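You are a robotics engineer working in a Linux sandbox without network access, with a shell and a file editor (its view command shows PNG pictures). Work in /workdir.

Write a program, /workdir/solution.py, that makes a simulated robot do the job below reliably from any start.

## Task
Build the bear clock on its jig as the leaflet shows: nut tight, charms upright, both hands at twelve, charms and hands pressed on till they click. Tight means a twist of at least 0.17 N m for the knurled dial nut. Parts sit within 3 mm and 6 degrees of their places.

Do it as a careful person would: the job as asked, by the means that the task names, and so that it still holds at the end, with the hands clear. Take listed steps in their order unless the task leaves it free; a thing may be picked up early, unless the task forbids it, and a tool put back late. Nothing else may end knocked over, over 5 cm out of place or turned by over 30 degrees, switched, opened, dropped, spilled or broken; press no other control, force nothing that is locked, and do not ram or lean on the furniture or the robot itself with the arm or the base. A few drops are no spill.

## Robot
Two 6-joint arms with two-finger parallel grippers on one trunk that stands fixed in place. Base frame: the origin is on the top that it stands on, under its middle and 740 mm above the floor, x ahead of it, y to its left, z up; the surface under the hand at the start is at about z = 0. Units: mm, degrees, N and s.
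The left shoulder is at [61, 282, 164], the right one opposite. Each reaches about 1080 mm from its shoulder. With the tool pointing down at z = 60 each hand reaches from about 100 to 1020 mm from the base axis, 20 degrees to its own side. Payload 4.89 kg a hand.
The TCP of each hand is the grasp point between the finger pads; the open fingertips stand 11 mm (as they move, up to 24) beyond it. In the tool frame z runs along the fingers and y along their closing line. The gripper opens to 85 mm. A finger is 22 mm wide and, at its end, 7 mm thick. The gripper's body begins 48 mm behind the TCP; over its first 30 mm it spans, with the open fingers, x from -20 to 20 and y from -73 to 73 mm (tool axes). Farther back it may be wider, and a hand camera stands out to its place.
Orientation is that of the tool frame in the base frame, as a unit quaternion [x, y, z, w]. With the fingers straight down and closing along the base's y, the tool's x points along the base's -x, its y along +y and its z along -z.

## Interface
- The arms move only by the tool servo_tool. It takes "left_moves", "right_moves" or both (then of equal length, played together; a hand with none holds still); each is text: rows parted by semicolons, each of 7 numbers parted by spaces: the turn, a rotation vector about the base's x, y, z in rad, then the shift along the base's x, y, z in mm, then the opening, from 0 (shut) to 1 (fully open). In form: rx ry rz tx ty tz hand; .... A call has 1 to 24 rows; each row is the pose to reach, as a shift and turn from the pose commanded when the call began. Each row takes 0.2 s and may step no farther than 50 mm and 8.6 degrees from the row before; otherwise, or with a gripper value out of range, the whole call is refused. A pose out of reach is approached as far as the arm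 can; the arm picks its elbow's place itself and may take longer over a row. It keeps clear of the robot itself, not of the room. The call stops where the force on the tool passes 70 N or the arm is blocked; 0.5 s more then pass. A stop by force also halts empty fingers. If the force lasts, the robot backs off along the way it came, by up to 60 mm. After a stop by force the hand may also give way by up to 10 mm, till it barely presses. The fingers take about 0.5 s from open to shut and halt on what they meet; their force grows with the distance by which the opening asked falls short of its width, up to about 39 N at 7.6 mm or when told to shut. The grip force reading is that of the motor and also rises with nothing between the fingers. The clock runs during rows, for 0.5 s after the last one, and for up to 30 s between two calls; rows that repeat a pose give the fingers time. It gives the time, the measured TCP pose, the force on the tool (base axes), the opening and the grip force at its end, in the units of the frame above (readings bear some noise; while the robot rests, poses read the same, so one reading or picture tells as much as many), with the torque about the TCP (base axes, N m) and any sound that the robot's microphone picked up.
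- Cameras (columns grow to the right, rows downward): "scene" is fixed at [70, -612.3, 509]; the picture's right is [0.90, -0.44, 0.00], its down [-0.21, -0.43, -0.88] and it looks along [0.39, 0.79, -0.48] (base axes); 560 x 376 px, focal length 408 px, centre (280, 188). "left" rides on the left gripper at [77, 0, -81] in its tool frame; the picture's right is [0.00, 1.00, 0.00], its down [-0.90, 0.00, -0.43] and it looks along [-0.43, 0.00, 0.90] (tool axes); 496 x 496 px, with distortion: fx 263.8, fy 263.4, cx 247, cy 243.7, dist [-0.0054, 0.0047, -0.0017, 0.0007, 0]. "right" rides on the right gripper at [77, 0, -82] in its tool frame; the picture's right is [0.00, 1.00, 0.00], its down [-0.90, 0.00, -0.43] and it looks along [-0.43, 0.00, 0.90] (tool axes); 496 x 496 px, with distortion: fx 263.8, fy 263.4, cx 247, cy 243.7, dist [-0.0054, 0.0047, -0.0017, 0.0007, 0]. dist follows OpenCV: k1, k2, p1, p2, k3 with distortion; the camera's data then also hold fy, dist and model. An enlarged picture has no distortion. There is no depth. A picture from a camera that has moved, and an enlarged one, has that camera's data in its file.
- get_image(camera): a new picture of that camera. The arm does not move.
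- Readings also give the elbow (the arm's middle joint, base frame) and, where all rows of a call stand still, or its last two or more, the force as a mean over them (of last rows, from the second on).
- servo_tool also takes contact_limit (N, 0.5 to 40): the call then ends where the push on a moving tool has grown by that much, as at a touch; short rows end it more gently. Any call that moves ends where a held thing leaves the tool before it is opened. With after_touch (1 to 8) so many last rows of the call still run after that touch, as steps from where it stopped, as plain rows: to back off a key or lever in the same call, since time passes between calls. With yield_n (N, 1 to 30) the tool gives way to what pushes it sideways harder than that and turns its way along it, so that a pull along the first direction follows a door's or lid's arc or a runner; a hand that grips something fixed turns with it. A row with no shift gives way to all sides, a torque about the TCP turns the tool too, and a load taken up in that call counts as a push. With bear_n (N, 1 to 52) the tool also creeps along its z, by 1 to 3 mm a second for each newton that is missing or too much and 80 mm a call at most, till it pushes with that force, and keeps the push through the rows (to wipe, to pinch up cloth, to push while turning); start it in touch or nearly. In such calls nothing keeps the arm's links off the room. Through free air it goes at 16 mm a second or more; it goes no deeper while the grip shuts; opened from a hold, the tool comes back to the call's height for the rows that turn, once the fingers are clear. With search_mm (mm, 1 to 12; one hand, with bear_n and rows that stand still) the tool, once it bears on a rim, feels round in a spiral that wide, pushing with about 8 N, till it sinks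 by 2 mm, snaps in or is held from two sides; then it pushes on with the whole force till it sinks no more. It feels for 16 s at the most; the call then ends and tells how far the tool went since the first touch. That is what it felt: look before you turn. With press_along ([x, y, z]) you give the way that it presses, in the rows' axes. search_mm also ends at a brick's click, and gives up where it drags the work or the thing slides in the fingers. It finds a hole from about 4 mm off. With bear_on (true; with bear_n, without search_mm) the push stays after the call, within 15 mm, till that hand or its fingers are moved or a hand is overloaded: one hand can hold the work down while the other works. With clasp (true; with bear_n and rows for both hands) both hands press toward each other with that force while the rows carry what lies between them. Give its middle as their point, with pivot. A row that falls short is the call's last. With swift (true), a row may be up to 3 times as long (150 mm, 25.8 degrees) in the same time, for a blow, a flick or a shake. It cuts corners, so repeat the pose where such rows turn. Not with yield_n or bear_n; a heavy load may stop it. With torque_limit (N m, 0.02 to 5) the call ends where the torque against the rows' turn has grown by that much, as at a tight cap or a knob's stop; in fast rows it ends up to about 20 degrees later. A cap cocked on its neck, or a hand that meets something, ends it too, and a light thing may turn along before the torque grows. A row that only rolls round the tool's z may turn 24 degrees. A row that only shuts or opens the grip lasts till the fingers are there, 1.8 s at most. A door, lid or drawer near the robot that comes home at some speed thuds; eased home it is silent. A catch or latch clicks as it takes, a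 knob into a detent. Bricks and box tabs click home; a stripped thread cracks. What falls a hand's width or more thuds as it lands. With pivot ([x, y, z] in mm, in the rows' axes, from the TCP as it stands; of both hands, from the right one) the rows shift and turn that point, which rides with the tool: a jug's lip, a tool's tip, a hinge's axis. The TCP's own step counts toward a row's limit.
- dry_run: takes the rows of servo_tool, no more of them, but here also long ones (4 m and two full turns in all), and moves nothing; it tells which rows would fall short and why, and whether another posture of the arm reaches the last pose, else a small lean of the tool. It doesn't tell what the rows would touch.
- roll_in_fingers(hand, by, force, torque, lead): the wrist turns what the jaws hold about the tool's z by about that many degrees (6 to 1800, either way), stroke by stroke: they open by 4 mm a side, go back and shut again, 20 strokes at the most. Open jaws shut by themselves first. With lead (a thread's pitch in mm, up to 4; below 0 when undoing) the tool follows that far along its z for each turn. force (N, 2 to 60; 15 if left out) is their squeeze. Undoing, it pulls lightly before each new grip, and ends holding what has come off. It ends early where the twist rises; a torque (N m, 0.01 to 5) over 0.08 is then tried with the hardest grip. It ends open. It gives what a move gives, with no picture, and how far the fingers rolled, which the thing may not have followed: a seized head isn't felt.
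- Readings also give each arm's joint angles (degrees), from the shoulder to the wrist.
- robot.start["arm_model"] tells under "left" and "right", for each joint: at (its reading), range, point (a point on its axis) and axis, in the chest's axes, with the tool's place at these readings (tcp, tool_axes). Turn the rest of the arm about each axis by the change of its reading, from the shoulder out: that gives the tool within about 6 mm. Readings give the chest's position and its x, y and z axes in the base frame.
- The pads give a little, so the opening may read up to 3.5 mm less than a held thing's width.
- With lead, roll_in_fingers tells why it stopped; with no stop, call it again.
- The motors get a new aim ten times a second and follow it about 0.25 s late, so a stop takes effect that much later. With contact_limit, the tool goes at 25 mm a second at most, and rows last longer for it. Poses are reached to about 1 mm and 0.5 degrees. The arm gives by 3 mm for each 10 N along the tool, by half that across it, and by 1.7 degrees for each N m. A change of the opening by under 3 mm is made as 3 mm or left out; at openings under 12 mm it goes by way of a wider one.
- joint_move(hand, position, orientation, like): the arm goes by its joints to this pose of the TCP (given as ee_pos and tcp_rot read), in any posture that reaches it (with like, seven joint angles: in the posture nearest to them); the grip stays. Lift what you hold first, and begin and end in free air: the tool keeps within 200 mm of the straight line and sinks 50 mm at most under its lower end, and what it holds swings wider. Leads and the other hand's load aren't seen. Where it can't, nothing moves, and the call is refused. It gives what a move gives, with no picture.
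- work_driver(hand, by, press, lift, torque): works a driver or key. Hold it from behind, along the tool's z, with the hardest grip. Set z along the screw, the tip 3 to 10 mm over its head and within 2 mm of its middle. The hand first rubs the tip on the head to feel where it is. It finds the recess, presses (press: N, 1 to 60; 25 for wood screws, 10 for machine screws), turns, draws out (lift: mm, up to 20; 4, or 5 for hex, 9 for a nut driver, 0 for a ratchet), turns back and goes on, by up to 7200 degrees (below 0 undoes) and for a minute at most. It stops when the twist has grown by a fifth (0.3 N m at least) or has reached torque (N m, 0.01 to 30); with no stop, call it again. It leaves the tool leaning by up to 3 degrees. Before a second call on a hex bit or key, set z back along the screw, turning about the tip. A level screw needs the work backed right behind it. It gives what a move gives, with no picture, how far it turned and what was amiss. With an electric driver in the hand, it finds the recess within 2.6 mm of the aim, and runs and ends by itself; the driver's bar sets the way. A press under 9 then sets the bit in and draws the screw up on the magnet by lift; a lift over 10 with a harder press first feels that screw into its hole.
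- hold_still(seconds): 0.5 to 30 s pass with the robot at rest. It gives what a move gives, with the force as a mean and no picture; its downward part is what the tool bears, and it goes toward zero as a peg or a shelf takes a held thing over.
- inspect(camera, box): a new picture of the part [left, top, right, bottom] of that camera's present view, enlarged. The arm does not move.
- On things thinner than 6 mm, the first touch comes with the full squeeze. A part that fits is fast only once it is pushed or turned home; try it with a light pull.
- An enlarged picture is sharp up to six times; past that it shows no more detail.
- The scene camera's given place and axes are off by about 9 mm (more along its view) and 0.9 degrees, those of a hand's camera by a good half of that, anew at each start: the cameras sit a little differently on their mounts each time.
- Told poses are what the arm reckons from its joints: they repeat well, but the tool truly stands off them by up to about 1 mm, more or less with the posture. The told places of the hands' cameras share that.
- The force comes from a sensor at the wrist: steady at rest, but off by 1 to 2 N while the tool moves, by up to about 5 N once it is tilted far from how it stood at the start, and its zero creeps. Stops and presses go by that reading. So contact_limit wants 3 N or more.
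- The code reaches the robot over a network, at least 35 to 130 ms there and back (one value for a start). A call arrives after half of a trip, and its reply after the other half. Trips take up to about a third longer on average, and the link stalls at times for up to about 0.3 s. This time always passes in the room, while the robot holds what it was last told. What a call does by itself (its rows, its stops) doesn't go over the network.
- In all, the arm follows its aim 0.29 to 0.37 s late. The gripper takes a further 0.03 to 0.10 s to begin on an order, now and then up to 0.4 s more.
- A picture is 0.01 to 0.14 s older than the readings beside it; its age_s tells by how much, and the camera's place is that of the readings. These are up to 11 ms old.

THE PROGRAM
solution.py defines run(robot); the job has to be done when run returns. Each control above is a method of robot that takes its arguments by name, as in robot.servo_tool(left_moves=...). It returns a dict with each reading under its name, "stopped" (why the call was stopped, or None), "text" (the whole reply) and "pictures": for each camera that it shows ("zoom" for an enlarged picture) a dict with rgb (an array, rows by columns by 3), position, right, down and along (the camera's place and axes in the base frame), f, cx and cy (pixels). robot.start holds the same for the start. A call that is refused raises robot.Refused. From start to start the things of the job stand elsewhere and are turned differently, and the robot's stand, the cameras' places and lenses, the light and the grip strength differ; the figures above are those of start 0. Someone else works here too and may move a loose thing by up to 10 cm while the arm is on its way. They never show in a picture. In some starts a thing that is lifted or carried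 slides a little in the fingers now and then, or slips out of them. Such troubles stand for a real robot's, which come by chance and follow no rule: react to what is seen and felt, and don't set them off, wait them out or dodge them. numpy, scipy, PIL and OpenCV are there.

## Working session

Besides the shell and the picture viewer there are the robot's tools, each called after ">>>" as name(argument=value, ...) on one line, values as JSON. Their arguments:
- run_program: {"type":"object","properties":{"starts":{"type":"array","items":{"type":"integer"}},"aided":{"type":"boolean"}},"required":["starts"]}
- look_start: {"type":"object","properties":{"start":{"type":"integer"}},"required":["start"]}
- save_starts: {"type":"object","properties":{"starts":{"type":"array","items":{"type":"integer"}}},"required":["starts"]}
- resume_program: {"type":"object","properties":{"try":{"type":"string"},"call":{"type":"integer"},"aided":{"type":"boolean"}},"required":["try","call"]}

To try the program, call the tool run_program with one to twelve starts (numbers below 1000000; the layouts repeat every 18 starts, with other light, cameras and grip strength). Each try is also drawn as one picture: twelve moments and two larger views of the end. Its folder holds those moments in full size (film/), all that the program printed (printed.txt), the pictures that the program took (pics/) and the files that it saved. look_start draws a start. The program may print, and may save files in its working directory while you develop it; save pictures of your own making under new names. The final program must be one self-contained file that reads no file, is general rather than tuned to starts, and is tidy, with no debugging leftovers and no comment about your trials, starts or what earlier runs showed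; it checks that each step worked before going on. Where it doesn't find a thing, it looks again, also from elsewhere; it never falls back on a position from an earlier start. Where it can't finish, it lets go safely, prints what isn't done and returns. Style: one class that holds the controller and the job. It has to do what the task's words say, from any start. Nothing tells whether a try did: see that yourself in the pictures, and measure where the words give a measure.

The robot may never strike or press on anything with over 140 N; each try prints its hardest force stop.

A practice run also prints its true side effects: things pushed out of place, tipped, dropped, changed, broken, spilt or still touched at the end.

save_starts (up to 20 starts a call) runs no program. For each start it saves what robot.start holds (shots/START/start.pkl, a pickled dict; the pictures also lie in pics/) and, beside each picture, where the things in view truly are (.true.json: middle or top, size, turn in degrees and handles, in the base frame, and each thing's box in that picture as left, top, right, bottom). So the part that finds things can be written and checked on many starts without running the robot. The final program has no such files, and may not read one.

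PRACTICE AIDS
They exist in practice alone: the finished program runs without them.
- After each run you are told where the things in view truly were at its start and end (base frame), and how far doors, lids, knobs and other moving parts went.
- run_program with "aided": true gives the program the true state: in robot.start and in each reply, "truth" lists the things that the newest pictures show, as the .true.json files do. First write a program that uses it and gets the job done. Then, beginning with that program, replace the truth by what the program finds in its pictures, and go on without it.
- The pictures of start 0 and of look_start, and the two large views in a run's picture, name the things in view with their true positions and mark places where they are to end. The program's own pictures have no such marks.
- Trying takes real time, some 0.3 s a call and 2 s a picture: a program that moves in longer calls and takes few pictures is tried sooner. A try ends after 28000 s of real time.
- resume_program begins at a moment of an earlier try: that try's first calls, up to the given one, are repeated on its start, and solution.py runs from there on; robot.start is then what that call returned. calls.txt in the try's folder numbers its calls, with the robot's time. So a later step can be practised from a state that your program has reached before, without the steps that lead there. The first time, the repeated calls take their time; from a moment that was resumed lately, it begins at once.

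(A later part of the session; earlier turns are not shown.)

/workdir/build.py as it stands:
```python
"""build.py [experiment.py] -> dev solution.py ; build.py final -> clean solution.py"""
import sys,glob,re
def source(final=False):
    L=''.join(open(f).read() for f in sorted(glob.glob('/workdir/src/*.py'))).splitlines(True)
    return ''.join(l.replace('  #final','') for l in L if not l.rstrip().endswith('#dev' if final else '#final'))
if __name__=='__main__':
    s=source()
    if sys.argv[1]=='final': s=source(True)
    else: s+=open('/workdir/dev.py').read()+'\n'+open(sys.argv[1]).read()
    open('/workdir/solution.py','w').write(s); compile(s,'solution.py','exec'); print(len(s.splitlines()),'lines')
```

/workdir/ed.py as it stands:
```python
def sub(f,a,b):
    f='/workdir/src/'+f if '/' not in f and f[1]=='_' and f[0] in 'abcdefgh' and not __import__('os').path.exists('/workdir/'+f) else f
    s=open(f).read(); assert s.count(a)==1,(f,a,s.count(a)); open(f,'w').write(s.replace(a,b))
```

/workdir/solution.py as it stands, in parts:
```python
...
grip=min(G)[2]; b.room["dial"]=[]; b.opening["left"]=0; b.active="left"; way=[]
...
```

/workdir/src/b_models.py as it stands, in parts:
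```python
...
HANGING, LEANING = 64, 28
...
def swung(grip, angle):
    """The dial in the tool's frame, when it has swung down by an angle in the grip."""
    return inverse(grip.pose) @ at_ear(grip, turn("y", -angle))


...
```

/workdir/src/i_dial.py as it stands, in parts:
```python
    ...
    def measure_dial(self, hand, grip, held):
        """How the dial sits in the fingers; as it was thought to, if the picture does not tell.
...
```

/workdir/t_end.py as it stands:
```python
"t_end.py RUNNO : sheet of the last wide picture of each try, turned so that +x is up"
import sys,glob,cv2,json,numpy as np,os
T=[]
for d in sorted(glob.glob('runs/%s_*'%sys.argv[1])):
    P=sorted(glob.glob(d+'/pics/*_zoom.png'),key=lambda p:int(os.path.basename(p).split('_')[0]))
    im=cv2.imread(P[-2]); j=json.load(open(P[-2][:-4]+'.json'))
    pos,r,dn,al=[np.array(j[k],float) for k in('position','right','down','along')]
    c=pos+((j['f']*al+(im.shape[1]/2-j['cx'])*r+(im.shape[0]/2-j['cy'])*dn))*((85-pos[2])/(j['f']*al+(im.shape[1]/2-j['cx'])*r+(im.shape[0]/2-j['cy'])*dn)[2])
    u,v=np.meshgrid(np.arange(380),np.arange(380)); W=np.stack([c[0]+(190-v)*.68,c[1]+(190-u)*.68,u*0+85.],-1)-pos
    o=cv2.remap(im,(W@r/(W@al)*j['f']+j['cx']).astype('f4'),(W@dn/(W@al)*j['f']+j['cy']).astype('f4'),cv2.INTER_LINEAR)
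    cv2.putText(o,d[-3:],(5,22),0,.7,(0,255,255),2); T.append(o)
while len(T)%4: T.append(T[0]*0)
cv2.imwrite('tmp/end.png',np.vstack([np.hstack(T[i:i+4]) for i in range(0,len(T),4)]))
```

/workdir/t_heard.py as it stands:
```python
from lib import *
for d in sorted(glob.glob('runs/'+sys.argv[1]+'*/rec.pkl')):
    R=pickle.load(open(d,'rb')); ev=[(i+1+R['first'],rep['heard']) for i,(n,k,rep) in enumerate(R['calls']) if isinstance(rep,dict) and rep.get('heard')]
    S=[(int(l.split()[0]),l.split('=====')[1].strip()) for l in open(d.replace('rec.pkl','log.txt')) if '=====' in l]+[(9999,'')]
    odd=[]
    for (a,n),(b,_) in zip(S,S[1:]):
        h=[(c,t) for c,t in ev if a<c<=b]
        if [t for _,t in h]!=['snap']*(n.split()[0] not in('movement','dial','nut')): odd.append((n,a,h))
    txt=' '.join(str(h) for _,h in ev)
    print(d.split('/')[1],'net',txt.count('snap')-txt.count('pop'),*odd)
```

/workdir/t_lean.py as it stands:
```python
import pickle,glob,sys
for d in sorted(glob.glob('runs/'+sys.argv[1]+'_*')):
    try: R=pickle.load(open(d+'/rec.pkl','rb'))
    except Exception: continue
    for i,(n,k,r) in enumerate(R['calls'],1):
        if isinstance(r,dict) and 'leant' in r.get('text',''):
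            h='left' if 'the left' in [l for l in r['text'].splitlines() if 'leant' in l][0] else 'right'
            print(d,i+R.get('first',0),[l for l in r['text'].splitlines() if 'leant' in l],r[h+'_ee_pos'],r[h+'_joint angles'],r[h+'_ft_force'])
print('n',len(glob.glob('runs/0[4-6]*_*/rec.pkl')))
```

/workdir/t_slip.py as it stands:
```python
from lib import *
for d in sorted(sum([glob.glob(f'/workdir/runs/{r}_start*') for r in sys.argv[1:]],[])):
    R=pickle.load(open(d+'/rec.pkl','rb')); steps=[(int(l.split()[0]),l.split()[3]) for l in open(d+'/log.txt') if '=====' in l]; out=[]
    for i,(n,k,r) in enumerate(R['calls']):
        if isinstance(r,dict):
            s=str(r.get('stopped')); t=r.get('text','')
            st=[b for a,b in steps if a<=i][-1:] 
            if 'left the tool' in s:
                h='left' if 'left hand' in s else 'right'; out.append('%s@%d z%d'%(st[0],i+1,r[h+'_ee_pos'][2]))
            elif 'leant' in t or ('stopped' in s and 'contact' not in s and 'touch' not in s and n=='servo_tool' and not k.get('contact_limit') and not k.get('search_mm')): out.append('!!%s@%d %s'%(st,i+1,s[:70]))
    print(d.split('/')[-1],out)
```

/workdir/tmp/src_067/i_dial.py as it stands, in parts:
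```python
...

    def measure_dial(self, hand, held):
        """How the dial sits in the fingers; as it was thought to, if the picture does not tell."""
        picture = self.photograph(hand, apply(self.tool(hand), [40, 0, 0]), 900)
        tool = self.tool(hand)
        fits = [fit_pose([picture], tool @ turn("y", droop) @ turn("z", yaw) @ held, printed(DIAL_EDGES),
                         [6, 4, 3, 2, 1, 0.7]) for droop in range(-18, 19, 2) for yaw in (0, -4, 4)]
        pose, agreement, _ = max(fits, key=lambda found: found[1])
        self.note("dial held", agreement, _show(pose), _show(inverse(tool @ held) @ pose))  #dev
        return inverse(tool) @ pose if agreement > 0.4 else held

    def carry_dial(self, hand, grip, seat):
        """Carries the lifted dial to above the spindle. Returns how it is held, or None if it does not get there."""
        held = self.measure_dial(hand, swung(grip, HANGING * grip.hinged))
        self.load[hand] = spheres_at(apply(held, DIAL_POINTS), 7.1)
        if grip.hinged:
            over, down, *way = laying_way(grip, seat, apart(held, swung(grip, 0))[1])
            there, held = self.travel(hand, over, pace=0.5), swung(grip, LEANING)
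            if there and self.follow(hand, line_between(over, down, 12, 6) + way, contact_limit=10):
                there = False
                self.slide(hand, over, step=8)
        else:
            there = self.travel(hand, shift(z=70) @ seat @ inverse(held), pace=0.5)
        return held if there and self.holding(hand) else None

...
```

View /workdir/tmp/lean.png

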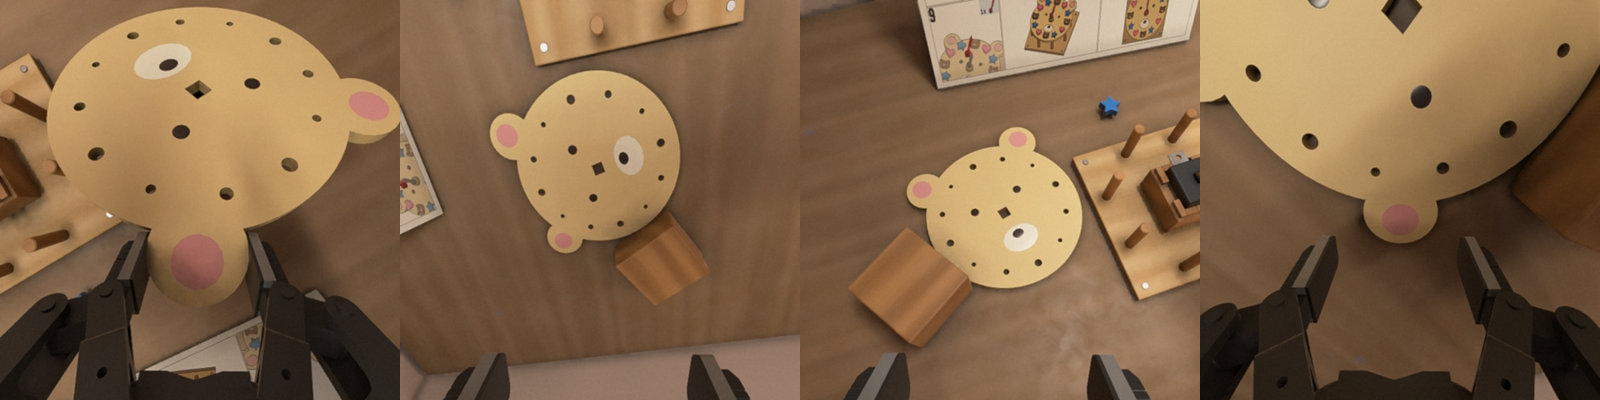

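```bash
cd /workdir && cp tmp/src_067/i_dial.py tmp/src_067/b_models.py src/ && python3 - <<'E'
from ed import sub
f='/workdir/src/i_dial.py'
sub(f,'''    def measure_dial(self, hand, held):
        """How the dial sits in the fingers; as it was thought to, if the picture does not tell."""
''','''    def measure_dial(self, hand, held, sway=18):
        """How the dial sits in the fingers, give or take a sway; as it was thought to, if the picture does not tell."""
''')
sub(f,'for droop in range(-18, 19, 2) for yaw','for droop in range(-sway, sway + 1, 2) for yaw')
sub(f,'self.measure_dial(hand, swung(grip, HANGING * grip.hinged))','self.measure_dial(hand, swung(grip, HANGING * grip.hinged), 44 if grip.hinged else 18)')
E
diff -r tmp/src_067 src; awk 'length>120 && !/#dev/ {print FILENAME": "FNR}' src/*.py; unset SETUP; ./job.sh; tail -1 solution.py
```

```text
diff -r tmp/src_067/i_dial.py src/i_dial.py
83,84c83,84
<     def measure_dial(self, hand, held):
<         """How the dial sits in the fingers; as it was thought to, if the picture does not tell."""
---
>     def measure_dial(self, hand, held, sway=18):
>         """How the dial sits in the fingers, give or take a sway; as it was thought to, if the picture does not tell."""
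88c88
<                          [6, 4, 3, 2, 1, 0.7]) for droop in range(-18, 19, 2) for yaw in (0, -4, 4)]
---
>                          [6, 4, 3, 2, 1, 0.7]) for droop in range(-sway, sway + 1, 2) for yaw in (0, -4, 4)]
95c95
<         held = self.measure_dial(hand, swung(grip, HANGING * grip.hinged))
---
>         held = self.measure_dial(hand, swung(grip, HANGING * grip.hinged), 44 if grip.hinged else 18)
2282 lines
UNTIL=0; RESUME=''
```

>>> run_program(starts=[217,218,222,223,225,226,227,237,242,255,260,278])

```text
start 217: the program ran to its end; ended at 1260 s after 744 calls; force stops 0; side effects: none; picture: runs/071_start217/film.png
truly, at the start (base frame, mm): clock movement middle [576.0, -38.0, 27.0], turned -69.0 degrees; bear dial middle [269.0, 533.0, 65.0], turned -85.0 degrees; knurled dial nut middle [460.0, 188.0, 5.0], turned 64.0 degrees; pegged bear middle [298.0, 128.0, 9.0], turned -156.0 degrees; pegged bear middle [230.0, 13.0, 16.0], turned -85.0 degrees; pegged bear middle [230.0, -43.0, 16.0], turned -97.0 degrees; pegged bear middle [230.0, -99.0, 16.0], turned -84.0 degrees; pegged heart middle [552.0, 273.0, 9.0], turned -31.0 degrees; pegged heart middle [75.0, 112.0, 9.0], turned 131.0 degrees; pegged heart middle [159.0, -27.0, 9.0], turned -61.0 degrees; pegged heart middle [118.0, 27.0, 9.0], turned 173.0 degrees; pegged star middle [292.0, -186.0, 9.0], turned 87.0 degrees; pegged star middle [340.0, -213.0, 9.0], turned 97.0 degrees; pegged star middle [488.0, 270.0, 9.0], turned -9.0 degrees; pegged star middle [427.0, 135.0, 9.0], turned -115.0 degrees; hour hand middle [476.0, 27.0, 5.0], turned 43.0 degrees
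truly, at the end (base frame, mm): clock movement middle [316.0, 260.0, 73.0], turned -89.0 degrees; bear dial middle [308.0, 260.0, 67.0], turned -88.0 degrees; knurled dial nut middle [305.0, 260.0, 76.0], turned -39.0 degrees; pegged bear middle [392.0, 263.0, 73.0], turned -87.0 degrees; pegged bear middle [303.0, 346.0, 73.0], turned -88.0 degrees; pegged bear middle [220.0, 257.0, 73.0], turned -88.0 degrees; pegged bear middle [309.0, 174.0, 73.0], turned -89.0 degrees; pegged heart middle [380.0, 219.0, 73.0], turned -88.0 degrees; pegged heart middle [345.0, 336.0, 73.0], turned -87.0 degrees; pegged heart middle [229.0, 300.0, 73.0], turned -88.0 degrees; pegged heart middle [264.0, 184.0, 73.0], turned -88.0 degrees; pegged star middle [260.0, 334.0, 73.0], turned -16.0 degrees; pegged star middle [379.0, 307.0, 73.0], turned -15.0 degrees; pegged star middle [233.0, 213.0, 73.0], turned -160.0 degrees; pegged star middle [350.0, 186.0, 73.0], turned 129.0 degrees; hour hand middle [326.0, 261.0, 87.0], turned -87.0 degrees
The clock is built.
done 17 clock 1259.8
cpu 50 s

start 218: the program ran to its end; ended at 1503 s after 843 calls; force stops 0; side effects: none; picture: runs/071_start218/film.png
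truly, at the start (base frame, mm): clock movement middle [440.0, 178.0, 27.0], turned 161.0 degrees; bear dial middle [340.0, 637.0, 65.0], turned -106.0 degrees; knurled dial nut middle [529.0, 44.0, 5.0], turned -115.0 degrees; pegged bear middle [284.0, 206.0, 10.0], turned -86.0 degrees; pegged bear middle [230.0, 113.0, 16.0], turned -85.0 degrees; pegged bear middle [230.0, 57.0, 16.0], turned -97.0 degrees; pegged bear middle [251.0, -76.0, 9.0], turned 1.0 degrees; pegged heart middle [262.0, 513.0, 9.0], turned 84.0 degrees; pegged heart middle [452.0, 284.0, 9.0], turned -77.0 degrees; pegged heart middle [541.0, -42.0, 9.0], turned 8.0 degrees; pegged heart middle [526.0, 98.0, 9.0], turned -2.0 degrees; pegged star middle [177.0, 255.0, 9.0], turned -95.0 degrees; pegged star middle [120.0, 118.0, 9.0], turned 90.0 degrees; pegged star middle [459.0, 91.0, 9.0], turned -9.0 degrees; pegged star middle [563.0, 158.0, 9.0], turned 2.0 degrees; hour hand middle [462.0, 29.0, 5.0], turned -69.0 degrees
truly, at the end (base frame, mm): clock movement middle [316.0, 360.0, 73.0], turned -89.0 degrees; bear dial middle [308.0, 360.0, 67.0], turned -87.0 degrees; knurled dial nut middle [305.0, 360.0, 76.0], turned 129.0 degrees; pegged bear middle [392.0, 364.0, 73.0], turned -87.0 degrees; pegged bear middle [221.0, 356.0, 73.0], turned -88.0 degrees; pegged bear middle [303.0, 446.0, 73.0], turned -87.0 degrees; pegged bear middle [310.0, 274.0, 73.0], turned -87.0 degrees; pegged heart middle [381.0, 321.0, 73.0], turned -87.0 degrees; pegged heart middle [265.0, 284.0, 73.0], turned -86.0 degrees; pegged heart middle [344.0, 437.0, 73.0], turned -87.0 degrees; pegged heart middle [228.0, 400.0, 73.0], turned -88.0 degrees; pegged star middle [352.0, 286.0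, 73.0], turned -158.0 degrees; pegged star middle [233.0, 315.0, 73.0], turned -15.0 degrees; pegged star middle [259.0, 431.0, 73.0], turned -160.0 degrees; pegged star middle [379.0, 407.0, 73.0], turned -87.0 degrees; hour hand middle [326.0, 361.0, 87.0], turned -87.0 degrees
The clock is built.
done 17 clock 1503.4
cpu 60 s

start 222: the program ran to its end; ended at 1431 s after 844 calls; force stops 1, the hardest at 70 N; side effects: none; picture: runs/071_start222/film.png
truly, at the start (base frame, mm): clock movement middle [449.0, 711.0, 27.0], turned -132.0 degrees; bear dial middle [320.0, 1053.0, 65.0], turned -80.0 degrees; knurled dial nut middle [425.0, 622.0, 5.0], turned -57.0 degrees; pegged bear middle [156.0, 676.0, 9.0], turned 30.0 degrees; pegged bear middle [89.0, 581.0, 9.0], turned -19.0 degrees; pegged bear middle [141.0, 509.0, 10.0], turned -149.0 degrees; pegged bear middle [193.0, 404.0, 9.0], turned -73.0 degrees; pegged heart middle [534.0, 485.0, 9.0], turned -2.0 degrees; pegged heart middle [414.0, 525.0, 9.0], turned 158.0 degrees; pegged heart middle [481.0, 439.0, 9.0], turned 150.0 degrees; pegged heart middle [281.0, 337.0, 9.0], turned -79.0 degrees; pegged star middle [432.0, 834.0, 9.0], turned -108.0 degrees; pegged star middle [429.0, 341.0, 9.0], turned -53.0 degrees; pegged star middle [354.0, 561.0, 9.0], turned -65.0 degrees; pegged star middle [368.0, 656.0, 9.0], turned 94.0 degrees; hour hand middle [507.0, 527.0, 5.0], turned -77.0 degrees
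truly, at the end (base frame, mm): clock movement middle [266.0, 809.0, 73.0], turned -90.0 degrees; bear dial middle [258.0, 809.0, 67.0], turned -89.0 degrees; knurled dial nut middle [255.0, 809.0, 76.0], turned -171.0 degrees; pegged bear middle [342.0, 810.0, 73.0], turned -89.0 degrees; pegged bear middle [257.0, 723.0, 73.0], turned -88.0 degrees; pegged bear middle [170.0, 808.0, 73.0], turned -90.0 degrees; pegged bear middle [255.0, 895.0, 73.0], turned -90.0 degrees; pegged heart middle [212.0, 734.0, 73.0], turned -92.0 degrees; pegged heart middle [329.0, 767.0, 73.0], turned -87.0 degrees; pegged heart middle [296.0, 884.0, 73.0], turned -87.0 degrees; pegged heart middle [179.0, 851.0, 73.0], turned -89.0 degrees; pegged star middle [297.0, 734.0, 73.0], turned 127.0 degrees; pegged star middle [327.0, 852.0, 73.0], turned 126.0 degrees; pegged star middle [211.0, 882.0, 73.0], turned -161.0 degrees; pegged star middle [181.0, 767.0, 73.0], turned -18.0 degrees; hour hand middle [276.0, 810.0, 87.0], turned -89.0 degrees
The clock is built.
done 17 clock 1431.4
cpu 53 s

start 223: the program ran to its end; ended at 1658 s after 945 calls; force stops 0; side effects: none; picture: runs/071_start223/film.png
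truly, at the start (base frame, mm): clock movement middle [270.0, 241.0, 27.0], turned -91.0 degrees; bear dial middle [149.0, 1027.0, 65.0], turned -65.0 degrees; knurled dial nut middle [411.0, 532.0, 5.0], turned 64.0 degrees; pegged bear middle [83.0, 670.0, 9.0], turned -35.0 degrees; pegged bear middle [180.0, 407.0, 16.0], turned -97.0 degrees; pegged bear middle [180.0, 351.0, 16.0], turned -84.0 degrees; pegged heart middle [169.0, 275.0, 9.0], turned 20.0 degrees; pegged heart middle [487.0, 475.0, 9.0], turned -86.0 degrees; pegged star middle [459.0, 426.0, 8.0], turned -27.0 degrees; pegged star middle [351.0, 545.0, 9.0], turned -159.0 degrees; pegged star middle [438.0, 679.0, 9.0], turned 80.0 degrees; pegged star middle [433.0, 622.0, 9.0], turned -102.0 degrees; hour hand middle [470.0, 417.0, 5.0], turned -48.0 degrees; minute hand middle [499.0, 330.0, 6.0], turned 132.0 degrees; leaflet middle [649.0, -160.0, 133.0], turned -90.0 degrees; wooden block middle [150.0, 1028.0, 30.0], turned -65.0 degrees
truly, at the end (base frame, mm): bear dial middle [258.0, 710.0, 67.0], turned -90.0 degrees; knurled dial nut middle [255.0, 710.0, 76.0], turned -62.0 degrees; pegged bear middle [343.0, 710.0, 73.0], turned -91.0 degrees; pegged bear middle [256.0, 624.0, 73.0], turned -90.0 degrees; pegged bear middle [257.0, 796.0, 73.0], turned -91.0 degrees; pegged heart middle [329.0, 667.0, 73.0], turned -90.0 degrees; pegged heart middle [298.0, 784.0, 73.0], turned -90.0 degrees; pegged heart middle [180.0, 754.0, 73.0], turned -89.0 degrees; pegged heart middle [211.0, 636.0, 73.0], turned -91.0 degrees; pegged star middle [331.0, 751.0, 73.0], turned -159.0 degrees; pegged star middle [296.0, 636.0, 73.0], turned 54.0 degrees; pegged star middle [181.0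, 669.0, 73.0], turned -18.0 degrees; pegged star middle [212.0, 784.0, 73.0], turned 126.0 degrees; hour hand middle [276.0, 710.0, 87.0], turned -89.0 degrees; minute hand middle [286.0, 710.0, 99.0], turned -91.0 degrees
The clock is built.
done 17 clock 1658.0
cpu 62 s

start 225: the program ran to its end; ended at 1252 s after 756 calls; force stops 0; side effects: none; picture: runs/071_start225/film.png
truly, at the start (base frame, mm): clock movement middle [508.0, 372.0, 27.0], turned -9.0 degrees; bear dial middle [246.0, 606.0, 65.0], turned -78.0 degrees; knurled dial nut middle [409.0, 151.0, 5.0], turned 164.0 degrees; pegged bear middle [230.0, 169.0, 16.0], turned -90.0 degrees; pegged bear middle [97.0, 165.0, 9.0], turned 77.0 degrees; pegged bear middle [147.0, 101.0, 9.0], turned 3.0 degrees; pegged bear middle [89.0, -8.0, 9.0], turned -20.0 degrees; pegged heart middle [601.0, 102.0, 9.0], turned 177.0 degrees; pegged heart middle [272.0, -99.0, 9.0], turned 83.0 degrees; pegged heart middle [509.0, 243.0, 9.0], turned -32.0 degrees; pegged heart middle [512.0, 164.0, 9.0], turned -174.0 degrees; pegged star middle [132.0, -103.0, 9.0], turned -58.0 degrees; pegged star middle [454.0, 281.0, 9.0], turned 132.0 degrees; pegged star middle [506.0, 76.0, 9.0], turned -147.0 degrees; pegged star middle [151.0, 195.0, 9.0], turned -120.0 degrees; hour hand middle [432.0, 92.0, 5.0], turned 57.0 degrees
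truly, at the end (base frame, mm): clock movement middle [316.0, 360.0, 73.0], turned -89.0 degrees; bear dial middle [308.0, 360.0, 67.0], turned -88.0 degrees; knurled dial nut middle [305.0, 360.0, 76.0], turned 66.0 degrees; pegged bear middle [392.0, 364.0, 73.0], turned -87.0 degrees; pegged bear middle [310.0, 274.0, 73.0], turned -88.0 degrees; pegged bear middle [221.0, 356.0, 73.0], turned -88.0 degrees; pegged bear middle [303.0, 446.0, 73.0], turned -87.0 degrees; pegged heart middle [228.0, 400.0, 73.0], turned -87.0 degrees; pegged heart middle [344.0, 436.0, 73.0], turned -88.0 degrees; pegged heart middle [381.0, 320.0, 73.0], turned -87.0 degrees; pegged heart middle [265.0, 284.0, 73.0], turned -88.0 degrees; pegged star middle [378.0, 405.0, 73.0], turned -159.0 degrees; pegged star middle [352.0, 289.0, 73.0], turned -15.0 degrees; pegged star middle [258.0, 432.0, 73.0], turned 129.0 degrees; pegged star middle [232.0, 313.0, 73.0], turned 129.0 degrees; hour hand middle [326.0, 361.0, 87.0], turned -87.0 degrees
The clock is built.
done 17 clock 1252.2
cpu 52 s

start 226: the program ran to its end; ended at 1223 s after 720 calls; force stops 0; side effects: none; picture: runs/071_start226/film.png
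truly, at the start (base frame, mm): clock movement middle [557.0, 55.0, 27.0], turned -30.0 degrees; bear dial middle [349.0, 692.0, 65.0], turned -119.0 degrees; knurled dial nut middle [424.0, 152.0, 5.0], turned -75.0 degrees; pegged bear middle [258.0, 215.0, 9.0], turned 94.0 degrees; pegged bear middle [230.0, 57.0, 16.0], turned -97.0 degrees; pegged bear middle [207.0, -94.0, 9.0], turned 156.0 degrees; pegged heart middle [425.0, 351.0, 9.0], turned -161.0 degrees; pegged heart middle [204.0, 231.0, 9.0], turned -51.0 degrees; pegged heart middle [359.0, 226.0, 9.0], turned 138.0 degrees; pegged heart middle [154.0, 213.0, 9.0], turned -174.0 degrees; pegged star middle [490.0, 289.0, 9.0], turned 161.0 degrees; pegged star middle [154.0, 90.0, 9.0], turned 12.0 degrees; pegged star middle [491.0, 219.0, 9.0], turned 148.0 degrees; pegged star middle [475.0, 110.0, 9.0], turned 33.0 degrees; hour hand middle [440.0, 19.0, 5.0], turned 68.0 degrees; minute hand middle [419.0, -125.0, 6.0], turned 67.0 degrees
truly, at the end (base frame, mm): clock movement middle [316.0, 359.0, 73.0], turned -90.0 degrees; bear dial middle [308.0, 359.0, 67.0], turned -89.0 degrees; knurled dial nut middle [305.0, 359.0, 76.0], turned 177.0 degrees; pegged bear middle [392.0, 360.0, 73.0], turned -90.0 degrees; pegged bear middle [220.0, 358.0, 73.0], turned -90.0 degrees; pegged bear middle [307.0, 273.0, 73.0], turned -90.0 degrees; pegged bear middle [306.0, 445.0, 73.0], turned -89.0 degrees; pegged heart middle [262.0, 284.0, 73.0], turned -88.0 degrees; pegged heart middle [379.0, 317.0, 73.0], turned -89.0 degrees; pegged heart middle [230.0, 401.0, 73.0], turned -90.0 degrees; pegged heart middle [347.0, 434.0, 73.0], turned -88.0 degrees; pegged star middle [348.0,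 286.0, 73.0], turned 54.0 degrees; pegged star middle [381.0, 403.0, 73.0], turned -90.0 degrees; pegged star middle [230.0, 316.0, 73.0], turned 55.0 degrees; pegged star middle [263.0, 433.0, 73.0], turned -88.0 degrees; hour hand middle [326.0, 359.0, 87.0], turned -90.0 degrees
The clock is built.
done 17 clock 1222.5
cpu 49 s

start 227: the program ran to its end; ended at 1177 s after 660 calls; force stops 0; side effects: none; picture: runs/071_start227/film.png
truly, at the start (base frame, mm): clock movement middle [517.0, 313.0, 27.0], turned -115.0 degrees; bear dial middle [391.0, 641.0, 65.0], turned -101.0 degrees; knurled dial nut middle [477.0, 93.0, 5.0], turned 119.0 degrees; pegged bear middle [310.0, 233.0, 10.0], turned -32.0 degrees; pegged bear middle [228.0, 171.0, 16.0], turned 35.0 degrees; pegged bear middle [118.0, 89.0, 9.0], turned -87.0 degrees; pegged bear middle [44.0, 109.0, 9.0], turned 124.0 degrees; pegged heart middle [474.0, 143.0, 9.0], turned -100.0 degrees; pegged heart middle [83.0, 212.0, 9.0], turned -51.0 degrees; pegged heart middle [527.0, 45.0, 9.0], turned -1.0 degrees; pegged heart middle [285.0, 114.0, 16.0], turned 163.0 degrees; pegged star middle [433.0, 342.0, 9.0], turned 38.0 degrees; pegged star middle [418.0, 172.0, 9.0], turned 128.0 degrees; pegged star middle [174.0, -95.0, 9.0], turned 93.0 degrees; pegged star middle [405.0, 97.0, 9.0], turned 107.0 degrees; hour hand middle [462.0, 17.0, 5.0], turned -78.0 degrees
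truly, at the end (base frame, mm): clock movement middle [316.0, 360.0, 73.0], turned -90.0 degrees; bear dial middle [308.0, 360.0, 67.0], turned -88.0 degrees; knurled dial nut middle [305.0, 360.0, 76.0], turned -7.0 degrees; pegged bear middle [392.0, 363.0, 73.0], turned -87.0 degrees; pegged bear middle [309.0, 274.0, 73.0], turned -88.0 degrees; pegged bear middle [220.0, 358.0, 73.0], turned -88.0 degrees; pegged bear middle [304.0, 446.0, 73.0], turned -89.0 degrees; pegged heart middle [228.0, 401.0, 73.0], turned -90.0 degrees; pegged heart middle [263.0, 285.0, 73.0], turned -88.0 degrees; pegged heart middle [345.0, 436.0, 73.0], turned -88.0 degrees; pegged heart middle [380.0, 320.0, 73.0], turned -88.0 degrees; pegged star middle [352.0, 287.0, 73.0], turned -89.0 degrees; pegged star middle [232.0, 317.0, 73.0], turned -16.0 degrees; pegged star middle [379.0, 407.0, 73.0], turned -17.0 degrees; pegged star middle [260.0, 435.0, 73.0], turned -16.0 degrees; hour hand middle [326.0, 361.0, 87.0], turned -89.0 degrees
The clock is built.
done 17 clock 1176.5
cpu 45 s

start 237: the program ran to its end; ended at 1248 s after 737 calls; force stops 0; side effects: none; picture: runs/071_start237/film.png
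truly, at the start (base frame, mm): clock movement middle [582.0, -278.0, 27.0], turned 148.0 degrees; bear dial middle [496.0, 447.0, 5.0], turned 141.0 degrees; knurled dial nut middle [433.0, -30.0, 5.0], turned -98.0 degrees; pegged bear middle [96.0, 96.0, 9.0], turned -20.0 degrees; pegged bear middle [233.0, -104.0, 16.0], turned -84.0 degrees; pegged bear middle [235.0, -160.0, 16.0], turned -95.0 degrees; pegged bear middle [240.0, -253.0, 10.0], turned -4.0 degrees; pegged heart middle [93.0, -37.0, 9.0], turned -152.0 degrees; pegged heart middle [426.0, 148.0, 8.0], turned 31.0 degrees; pegged heart middle [500.0, 217.0, 9.0], turned -42.0 degrees; pegged heart middle [322.0, -259.0, 9.0], turned -142.0 degrees; pegged star middle [469.0, 50.0, 9.0], turned -84.0 degrees; pegged star middle [555.0, -68.0, 9.0], turned -32.0 degrees; pegged star middle [127.0, -124.0, 9.0], turned 130.0 degrees; pegged star middle [265.0, -6.0, 8.0], turned 36.0 degrees; hour hand middle [490.0, -53.0, 5.0], turned 38.0 degrees
truly, at the end (base frame, mm): bear dial middle [308.0, 160.0, 67.0], turned -87.0 degrees; knurled dial nut middle [305.0, 160.0, 76.0], turned 147.0 degrees; pegged bear middle [393.0, 165.0, 73.0], turned -86.0 degrees; pegged bear middle [311.0, 74.0, 73.0], turned -88.0 degrees; pegged bear middle [221.0, 156.0, 73.0], turned -88.0 degrees; pegged bear middle [302.0, 246.0, 73.0], turned -85.0 degrees; pegged heart middle [228.0, 199.0, 73.0], turned -84.0 degrees; pegged heart middle [381.0, 121.0, 73.0], turned -88.0 degrees; pegged heart middle [265.0, 84.0, 73.0], turned -87.0 degrees; pegged heart middle [344.0, 237.0, 73.0], turned -87.0 degrees; pegged star middle [232.0, 113.0, 73.0], turned 129.0 degrees; pegged star middle [259.0,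 231.0, 73.0], turned -159.0 degrees; pegged star middle [378.0, 208.0, 73.0], turned -15.0 degrees; pegged star middle [351.0, 87.0, 73.0], turned 129.0 degrees; hour hand middle [326.0, 161.0, 87.0], turned -87.0 degrees; minute hand middle [336.0, 161.0, 99.0], turned -88.0 degrees
The clock is built.
done 17 clock 1248.0
cpu 48 s

start 242: the program ran to its end; ended at 1443 s after 818 calls; force stops 0; side effects: none; picture: runs/071_start242/film.png
truly, at the start (base frame, mm): clock movement middle [450.0, 169.0, 27.0], turned -87.0 degrees; bear dial middle [277.0, 615.0, 46.0], turned -83.0 degrees; knurled dial nut middle [476.0, 82.0, 5.0], turned -106.0 degrees; pegged bear middle [170.0, 197.0, 9.0], turned -14.0 degrees; pegged bear middle [113.0, 176.0, 9.0], turned 142.0 degrees; pegged bear middle [153.0, -24.0, 9.0], turned -13.0 degrees; pegged heart middle [435.0, 329.0, 9.0], turned 2.0 degrees; pegged heart middle [86.0, -42.0, 9.0], turned -85.0 degrees; pegged heart middle [421.0, 78.0, 9.0], turned -19.0 degrees; pegged star middle [540.0, 139.0, 9.0], turned 94.0 degrees; pegged star middle [537.0, 33.0, 9.0], turned 122.0 degrees; pegged star middle [500.0, 312.0, 9.0], turned -151.0 degrees; pegged star middle [359.0, 217.0, 9.0], turned 47.0 degrees; hour hand middle [451.0, 23.0, 5.0], turned -79.0 degrees; minute hand middle [392.0, -71.0, 6.0], turned -66.0 degrees; leaflet middle [698.0, 355.0, 133.0], turned -91.0 degrees
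truly, at the end (base frame, mm): clock movement middle [316.0, 360.0, 73.0], turned -91.0 degrees; bear dial middle [308.0, 360.0, 67.0], turned -90.0 degrees; knurled dial nut middle [305.0, 360.0, 76.0], turned 140.0 degrees; pegged bear middle [392.0, 360.0, 73.0], turned -91.0 degrees; pegged bear middle [220.0, 360.0, 73.0], turned -89.0 degrees; pegged bear middle [306.0, 446.0, 73.0], turned -90.0 degrees; pegged heart middle [379.0, 317.0, 73.0], turned -90.0 degrees; pegged heart middle [262.0, 285.0, 73.0], turned -91.0 degrees; pegged heart middle [347.0, 435.0, 73.0], turned -90.0 degrees; pegged heart middle [230.0, 403.0, 73.0], turned -90.0 degrees; pegged star middle [262.0, 436.0, 73.0], turned -18.0 degrees; pegged star middle [380.0, 405.0, 73.0], turned -16.0 degrees; pegged star middle [230.0, 316.0, 73.0], turned 127.0 degrees; pegged star middle [349.0, 284.0, 73.0], turned -162.0 degrees; hour hand middle [326.0, 360.0, 87.0], turned -90.0 degrees; minute hand middle [336.0, 360.0, 99.0], turned -90.0 degrees
The clock is built.
done 17 clock 1442.5
cpu 62 s

start 255: the program ran to its end; ended at 1246 s after 737 calls; force stops 0; side effects: none; picture: runs/071_start255/film.png
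truly, at the start (base frame, mm): clock movement middle [582.0, -278.0, 27.0], turned 148.0 degrees; bear dial middle [496.0, 447.0, 5.0], turned 141.0 degrees; knurled dial nut middle [433.0, -30.0, 5.0], turned -98.0 degrees; pegged bear middle [96.0, 96.0, 9.0], turned -20.0 degrees; pegged bear middle [233.0, -104.0, 16.0], turned -84.0 degrees; pegged bear middle [235.0, -160.0, 16.0], turned -95.0 degrees; pegged bear middle [240.0, -253.0, 10.0], turned -4.0 degrees; pegged heart middle [93.0, -37.0, 9.0], turned -152.0 degrees; pegged heart middle [426.0, 148.0, 8.0], turned 31.0 degrees; pegged heart middle [500.0, 217.0, 9.0], turned -42.0 degrees; pegged heart middle [322.0, -259.0, 9.0], turned -142.0 degrees; pegged star middle [469.0, 50.0, 9.0], turned -84.0 degrees; pegged star middle [555.0, -68.0, 9.0], turned -32.0 degrees; pegged star middle [127.0, -124.0, 9.0], turned 130.0 degrees; pegged star middle [265.0, -6.0, 8.0], turned 36.0 degrees; hour hand middle [490.0, -53.0, 5.0], turned 38.0 degrees
truly, at the end (base frame, mm): bear dial middle [308.0, 159.0, 67.0], turned -88.0 degrees; knurled dial nut middle [305.0, 159.0, 76.0], turned 176.0 degrees; pegged bear middle [393.0, 162.0, 73.0], turned -87.0 degrees; pegged bear middle [310.0, 73.0, 73.0], turned -88.0 degrees; pegged bear middle [221.0, 156.0, 73.0], turned -88.0 degrees; pegged bear middle [303.0, 245.0, 73.0], turned -88.0 degrees; pegged heart middle [229.0, 199.0, 73.0], turned -87.0 degrees; pegged heart middle [381.0, 119.0, 73.0], turned -88.0 degrees; pegged heart middle [264.0, 83.0, 73.0], turned -89.0 degrees; pegged heart middle [345.0, 235.0, 73.0], turned -88.0 degrees; pegged star middle [231.0, 113.0, 73.0], turned 129.0 degrees; pegged star middle [260.0,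 231.0, 73.0], turned -160.0 degrees; pegged star middle [377.0, 206.0, 73.0], turned 56.0 degrees; pegged star middle [350.0, 85.0, 73.0], turned 128.0 degrees; hour hand middle [326.0, 160.0, 87.0], turned -88.0 degrees; minute hand middle [336.0, 161.0, 99.0], turned -87.0 degrees
The clock is built.
done 17 clock 1245.7
cpu 46 s

start 260: the program ran to its end; ended at 1389 s after 849 calls; force stops 0; side effects: none; picture: runs/071_start260/film.png
truly, at the start (base frame, mm): clock movement middle [450.0, 169.0, 27.0], turned -87.0 degrees; bear dial middle [277.0, 615.0, 46.0], turned -83.0 degrees; knurled dial nut middle [476.0, 82.0, 5.0], turned -106.0 degrees; pegged bear middle [170.0, 197.0, 9.0], turned -14.0 degrees; pegged bear middle [113.0, 176.0, 9.0], turned 142.0 degrees; pegged bear middle [153.0, -24.0, 9.0], turned -13.0 degrees; pegged heart middle [302.0, 237.0, 8.0], turned 37.0 degrees; pegged heart middle [435.0, 329.0, 9.0], turned 2.0 degrees; pegged heart middle [86.0, -42.0, 9.0], turned -85.0 degrees; pegged heart middle [421.0, 78.0, 9.0], turned -19.0 degrees; pegged star middle [540.0, 139.0, 9.0], turned 94.0 degrees; pegged star middle [537.0, 33.0, 9.0], turned 122.0 degrees; pegged star middle [500.0, 312.0, 9.0], turned -151.0 degrees; pegged star middle [359.0, 217.0, 9.0], turned 47.0 degrees; hour hand middle [451.0, 23.0, 5.0], turned -79.0 degrees; minute hand middle [392.0, -71.0, 6.0], turned -66.0 degrees
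truly, at the end (base frame, mm): clock movement middle [316.0, 360.0, 73.0], turned -89.0 degrees; bear dial middle [308.0, 360.0, 67.0], turned -89.0 degrees; knurled dial nut middle [305.0, 360.0, 76.0], turned 149.0 degrees; pegged bear middle [392.0, 361.0, 73.0], turned -90.0 degrees; pegged bear middle [220.0, 359.0, 73.0], turned -90.0 degrees; pegged bear middle [305.0, 446.0, 73.0], turned -90.0 degrees; pegged heart middle [379.0, 318.0, 73.0], turned -90.0 degrees; pegged heart middle [262.0, 285.0, 73.0], turned -89.0 degrees; pegged heart middle [346.0, 435.0, 73.0], turned -89.0 degrees; pegged heart middle [229.0, 402.0, 73.0], turned -89.0 degrees; pegged star middle [262.0, 435.0, 73.0], turned -18.0 degrees; pegged star middle [379.0, 405.0, 73.0], turned -17.0 degrees; pegged star middle [230.0, 317.0, 73.0], turned 54.0 degrees; pegged star middle [347.0, 287.0, 73.0], turned 56.0 degrees; hour hand middle [326.0, 360.0, 87.0], turned -89.0 degrees; minute hand middle [335.0, 360.0, 99.0], turned -90.0 degrees
The clock is built.
done 17 clock 1389.0
cpu 61 s

start 278: the program ran to its end; ended at 1468 s after 809 calls; force stops 0; side effects: none; picture: runs/071_start278/film.png
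truly, at the start (base frame, mm): clock movement middle [450.0, 169.0, 27.0], turned -87.0 degrees; bear dial middle [277.0, 615.0, 46.0], turned -83.0 degrees; knurled dial nut middle [476.0, 82.0, 5.0], turned -106.0 degrees; pegged bear middle [170.0, 197.0, 9.0], turned -14.0 degrees; pegged bear middle [113.0, 176.0, 9.0], turned 142.0 degrees; pegged bear middle [97.0, 103.0, 9.0], turned 42.0 degrees; pegged bear middle [153.0, -24.0, 9.0], turned -13.0 degrees; pegged heart middle [302.0, 237.0, 8.0], turned 37.0 degrees; pegged heart middle [435.0, 329.0, 9.0], turned 2.0 degrees; pegged heart middle [86.0, -42.0, 9.0], turned -85.0 degrees; pegged heart middle [421.0, 78.0, 9.0], turned -19.0 degrees; pegged star middle [540.0, 139.0, 9.0], turned 94.0 degrees; pegged star middle [537.0, 33.0, 9.0], turned 122.0 degrees; pegged star middle [500.0, 312.0, 9.0], turned -151.0 degrees; pegged star middle [359.0, 217.0, 9.0], turned 47.0 degrees; hour hand middle [451.0, 23.0, 5.0], turned -79.0 degrees
truly, at the end (base frame, mm): clock movement middle [316.0, 360.0, 73.0], turned -90.0 degrees; bear dial middle [308.0, 360.0, 67.0], turned -89.0 degrees; knurled dial nut middle [305.0, 360.0, 76.0], turned 144.0 degrees; pegged bear middle [392.0, 361.0, 73.0], turned -90.0 degrees; pegged bear middle [307.0, 274.0, 73.0], turned -90.0 degrees; pegged bear middle [220.0, 359.0, 73.0], turned -89.0 degrees; pegged bear middle [305.0, 446.0, 73.0], turned -89.0 degrees; pegged heart middle [262.0, 285.0, 73.0], turned -89.0 degrees; pegged heart middle [379.0, 318.0, 73.0], turned -90.0 degrees; pegged heart middle [346.0, 435.0, 73.0], turned -89.0 degrees; pegged heart middle [229.0, 402.0, 73.0], turned -89.0 degrees; pegged star middle [261.0, 436.0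, 73.0], turned -17.0 degrees; pegged star middle [379.0, 406.0, 73.0], turned -17.0 degrees; pegged star middle [230.0, 317.0, 73.0], turned 54.0 degrees; pegged star middle [349.0, 288.0, 73.0], turned -18.0 degrees; hour hand middle [326.0, 361.0, 87.0], turned -87.0 degrees
The clock is built.
done 17 clock 1467.5
cpu 92 s
```

```bash
cd /workdir && ls runs | tail -3 && python3 t_end.py 071; python3 t_lean.py 071 | tail -20; python3 t_slip.py 071 | tail -30; python3 t_heard.py 071 | tail -20; cat t_fs2.py | head -40
```

```text
071_start255
071_start260
071_start278
n 135
071_start217 []
071_start218 []
071_start222 ['star@755 z106', 'minute@836 z130']
071_start223 []
071_start225 []
071_start226 []
071_start227 []
071_start237 []
071_start242 []
071_start255 []
071_start260 []
071_start278 []
071_start217 net 14
071_start218 net 14
071_start222 net 14
071_start223 net 14
071_start225 net 14
071_start226 net 14
071_start227 net 14
071_start237 net 14
071_start242 net 14
071_start255 net 14
071_start260 net 14
071_start278 net 14
import sys,pickle,glob,numpy as np,collections
n=collections.Counter(); tot=collections.Counter()
for d in sorted(glob.glob('runs/05[4-9]_*')+glob.glob('runs/06*_*')):
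    try: R=pickle.load(open(d+'/rec.pkl','rb'))
    except Exception: continue
    for i,(name,k,rep) in enumerate(R['calls'],1):
        if isinstance(rep,dict):
            key=(name,k.get('contact_limit'))
            tot[key]+=1
            if rep.get('stopped') and 'passed its limit' in str(rep['stopped']):
                n[key]+=1; print(d,i,key,rep['stopped'][:70])
print({k:(v,tot[k]) for k,v in n.items()})
```

```bash
cd /workdir && python3 build.py final && cp solution.py tmp/final_072.py && cp -r src tmp/src_072 && wc solution.py && grep -c '^class ' solution.py && awk 'length>120' solution.py | wc -l && diff tmp/final_067.py solution.py; grep -n 'open(\|pickle\|truth\|DEV\|debug\|imwrite' solution.py; python3 -m pyflakes solution.py 2>/dev/null; sed -i "s#glob.glob('runs/05\[4-9\]_\*')+glob.glob('runs/06\*_\*')#glob.glob('runs/07*_*')#" t_fs2.py; python3 t_fs2.py
```

```text
2150 lines
  2150  14184 117355 solution.py
1
0
1953,1954c1953,1954
<     def measure_dial(self, hand, held):
<         """How the dial sits in the fingers; as it was thought to, if the picture does not tell."""
---
>     def measure_dial(self, hand, held, sway=18):
>         """How the dial sits in the fingers, give or take a sway; as it was thought to, if the picture does not tell."""
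1958c1958
<                          [6, 4, 3, 2, 1, 0.7]) for droop in range(-18, 19, 2) for yaw in (0, -4, 4)]
---
>                          [6, 4, 3, 2, 1, 0.7]) for droop in range(-sway, sway + 1, 2) for yaw in (0, -4, 4)]
1964c1964
<         held = self.measure_dial(hand, swung(grip, HANGING * grip.hinged))
---
>         held = self.measure_dial(hand, swung(grip, HANGING * grip.hinged), 44 if grip.hinged else 18)
runs/071_start222 754 ('servo_tool', 38) stopped in row 22 (left hand): the force on the tool passed its limit 
{('servo_tool', 38): (1, 28)}
```

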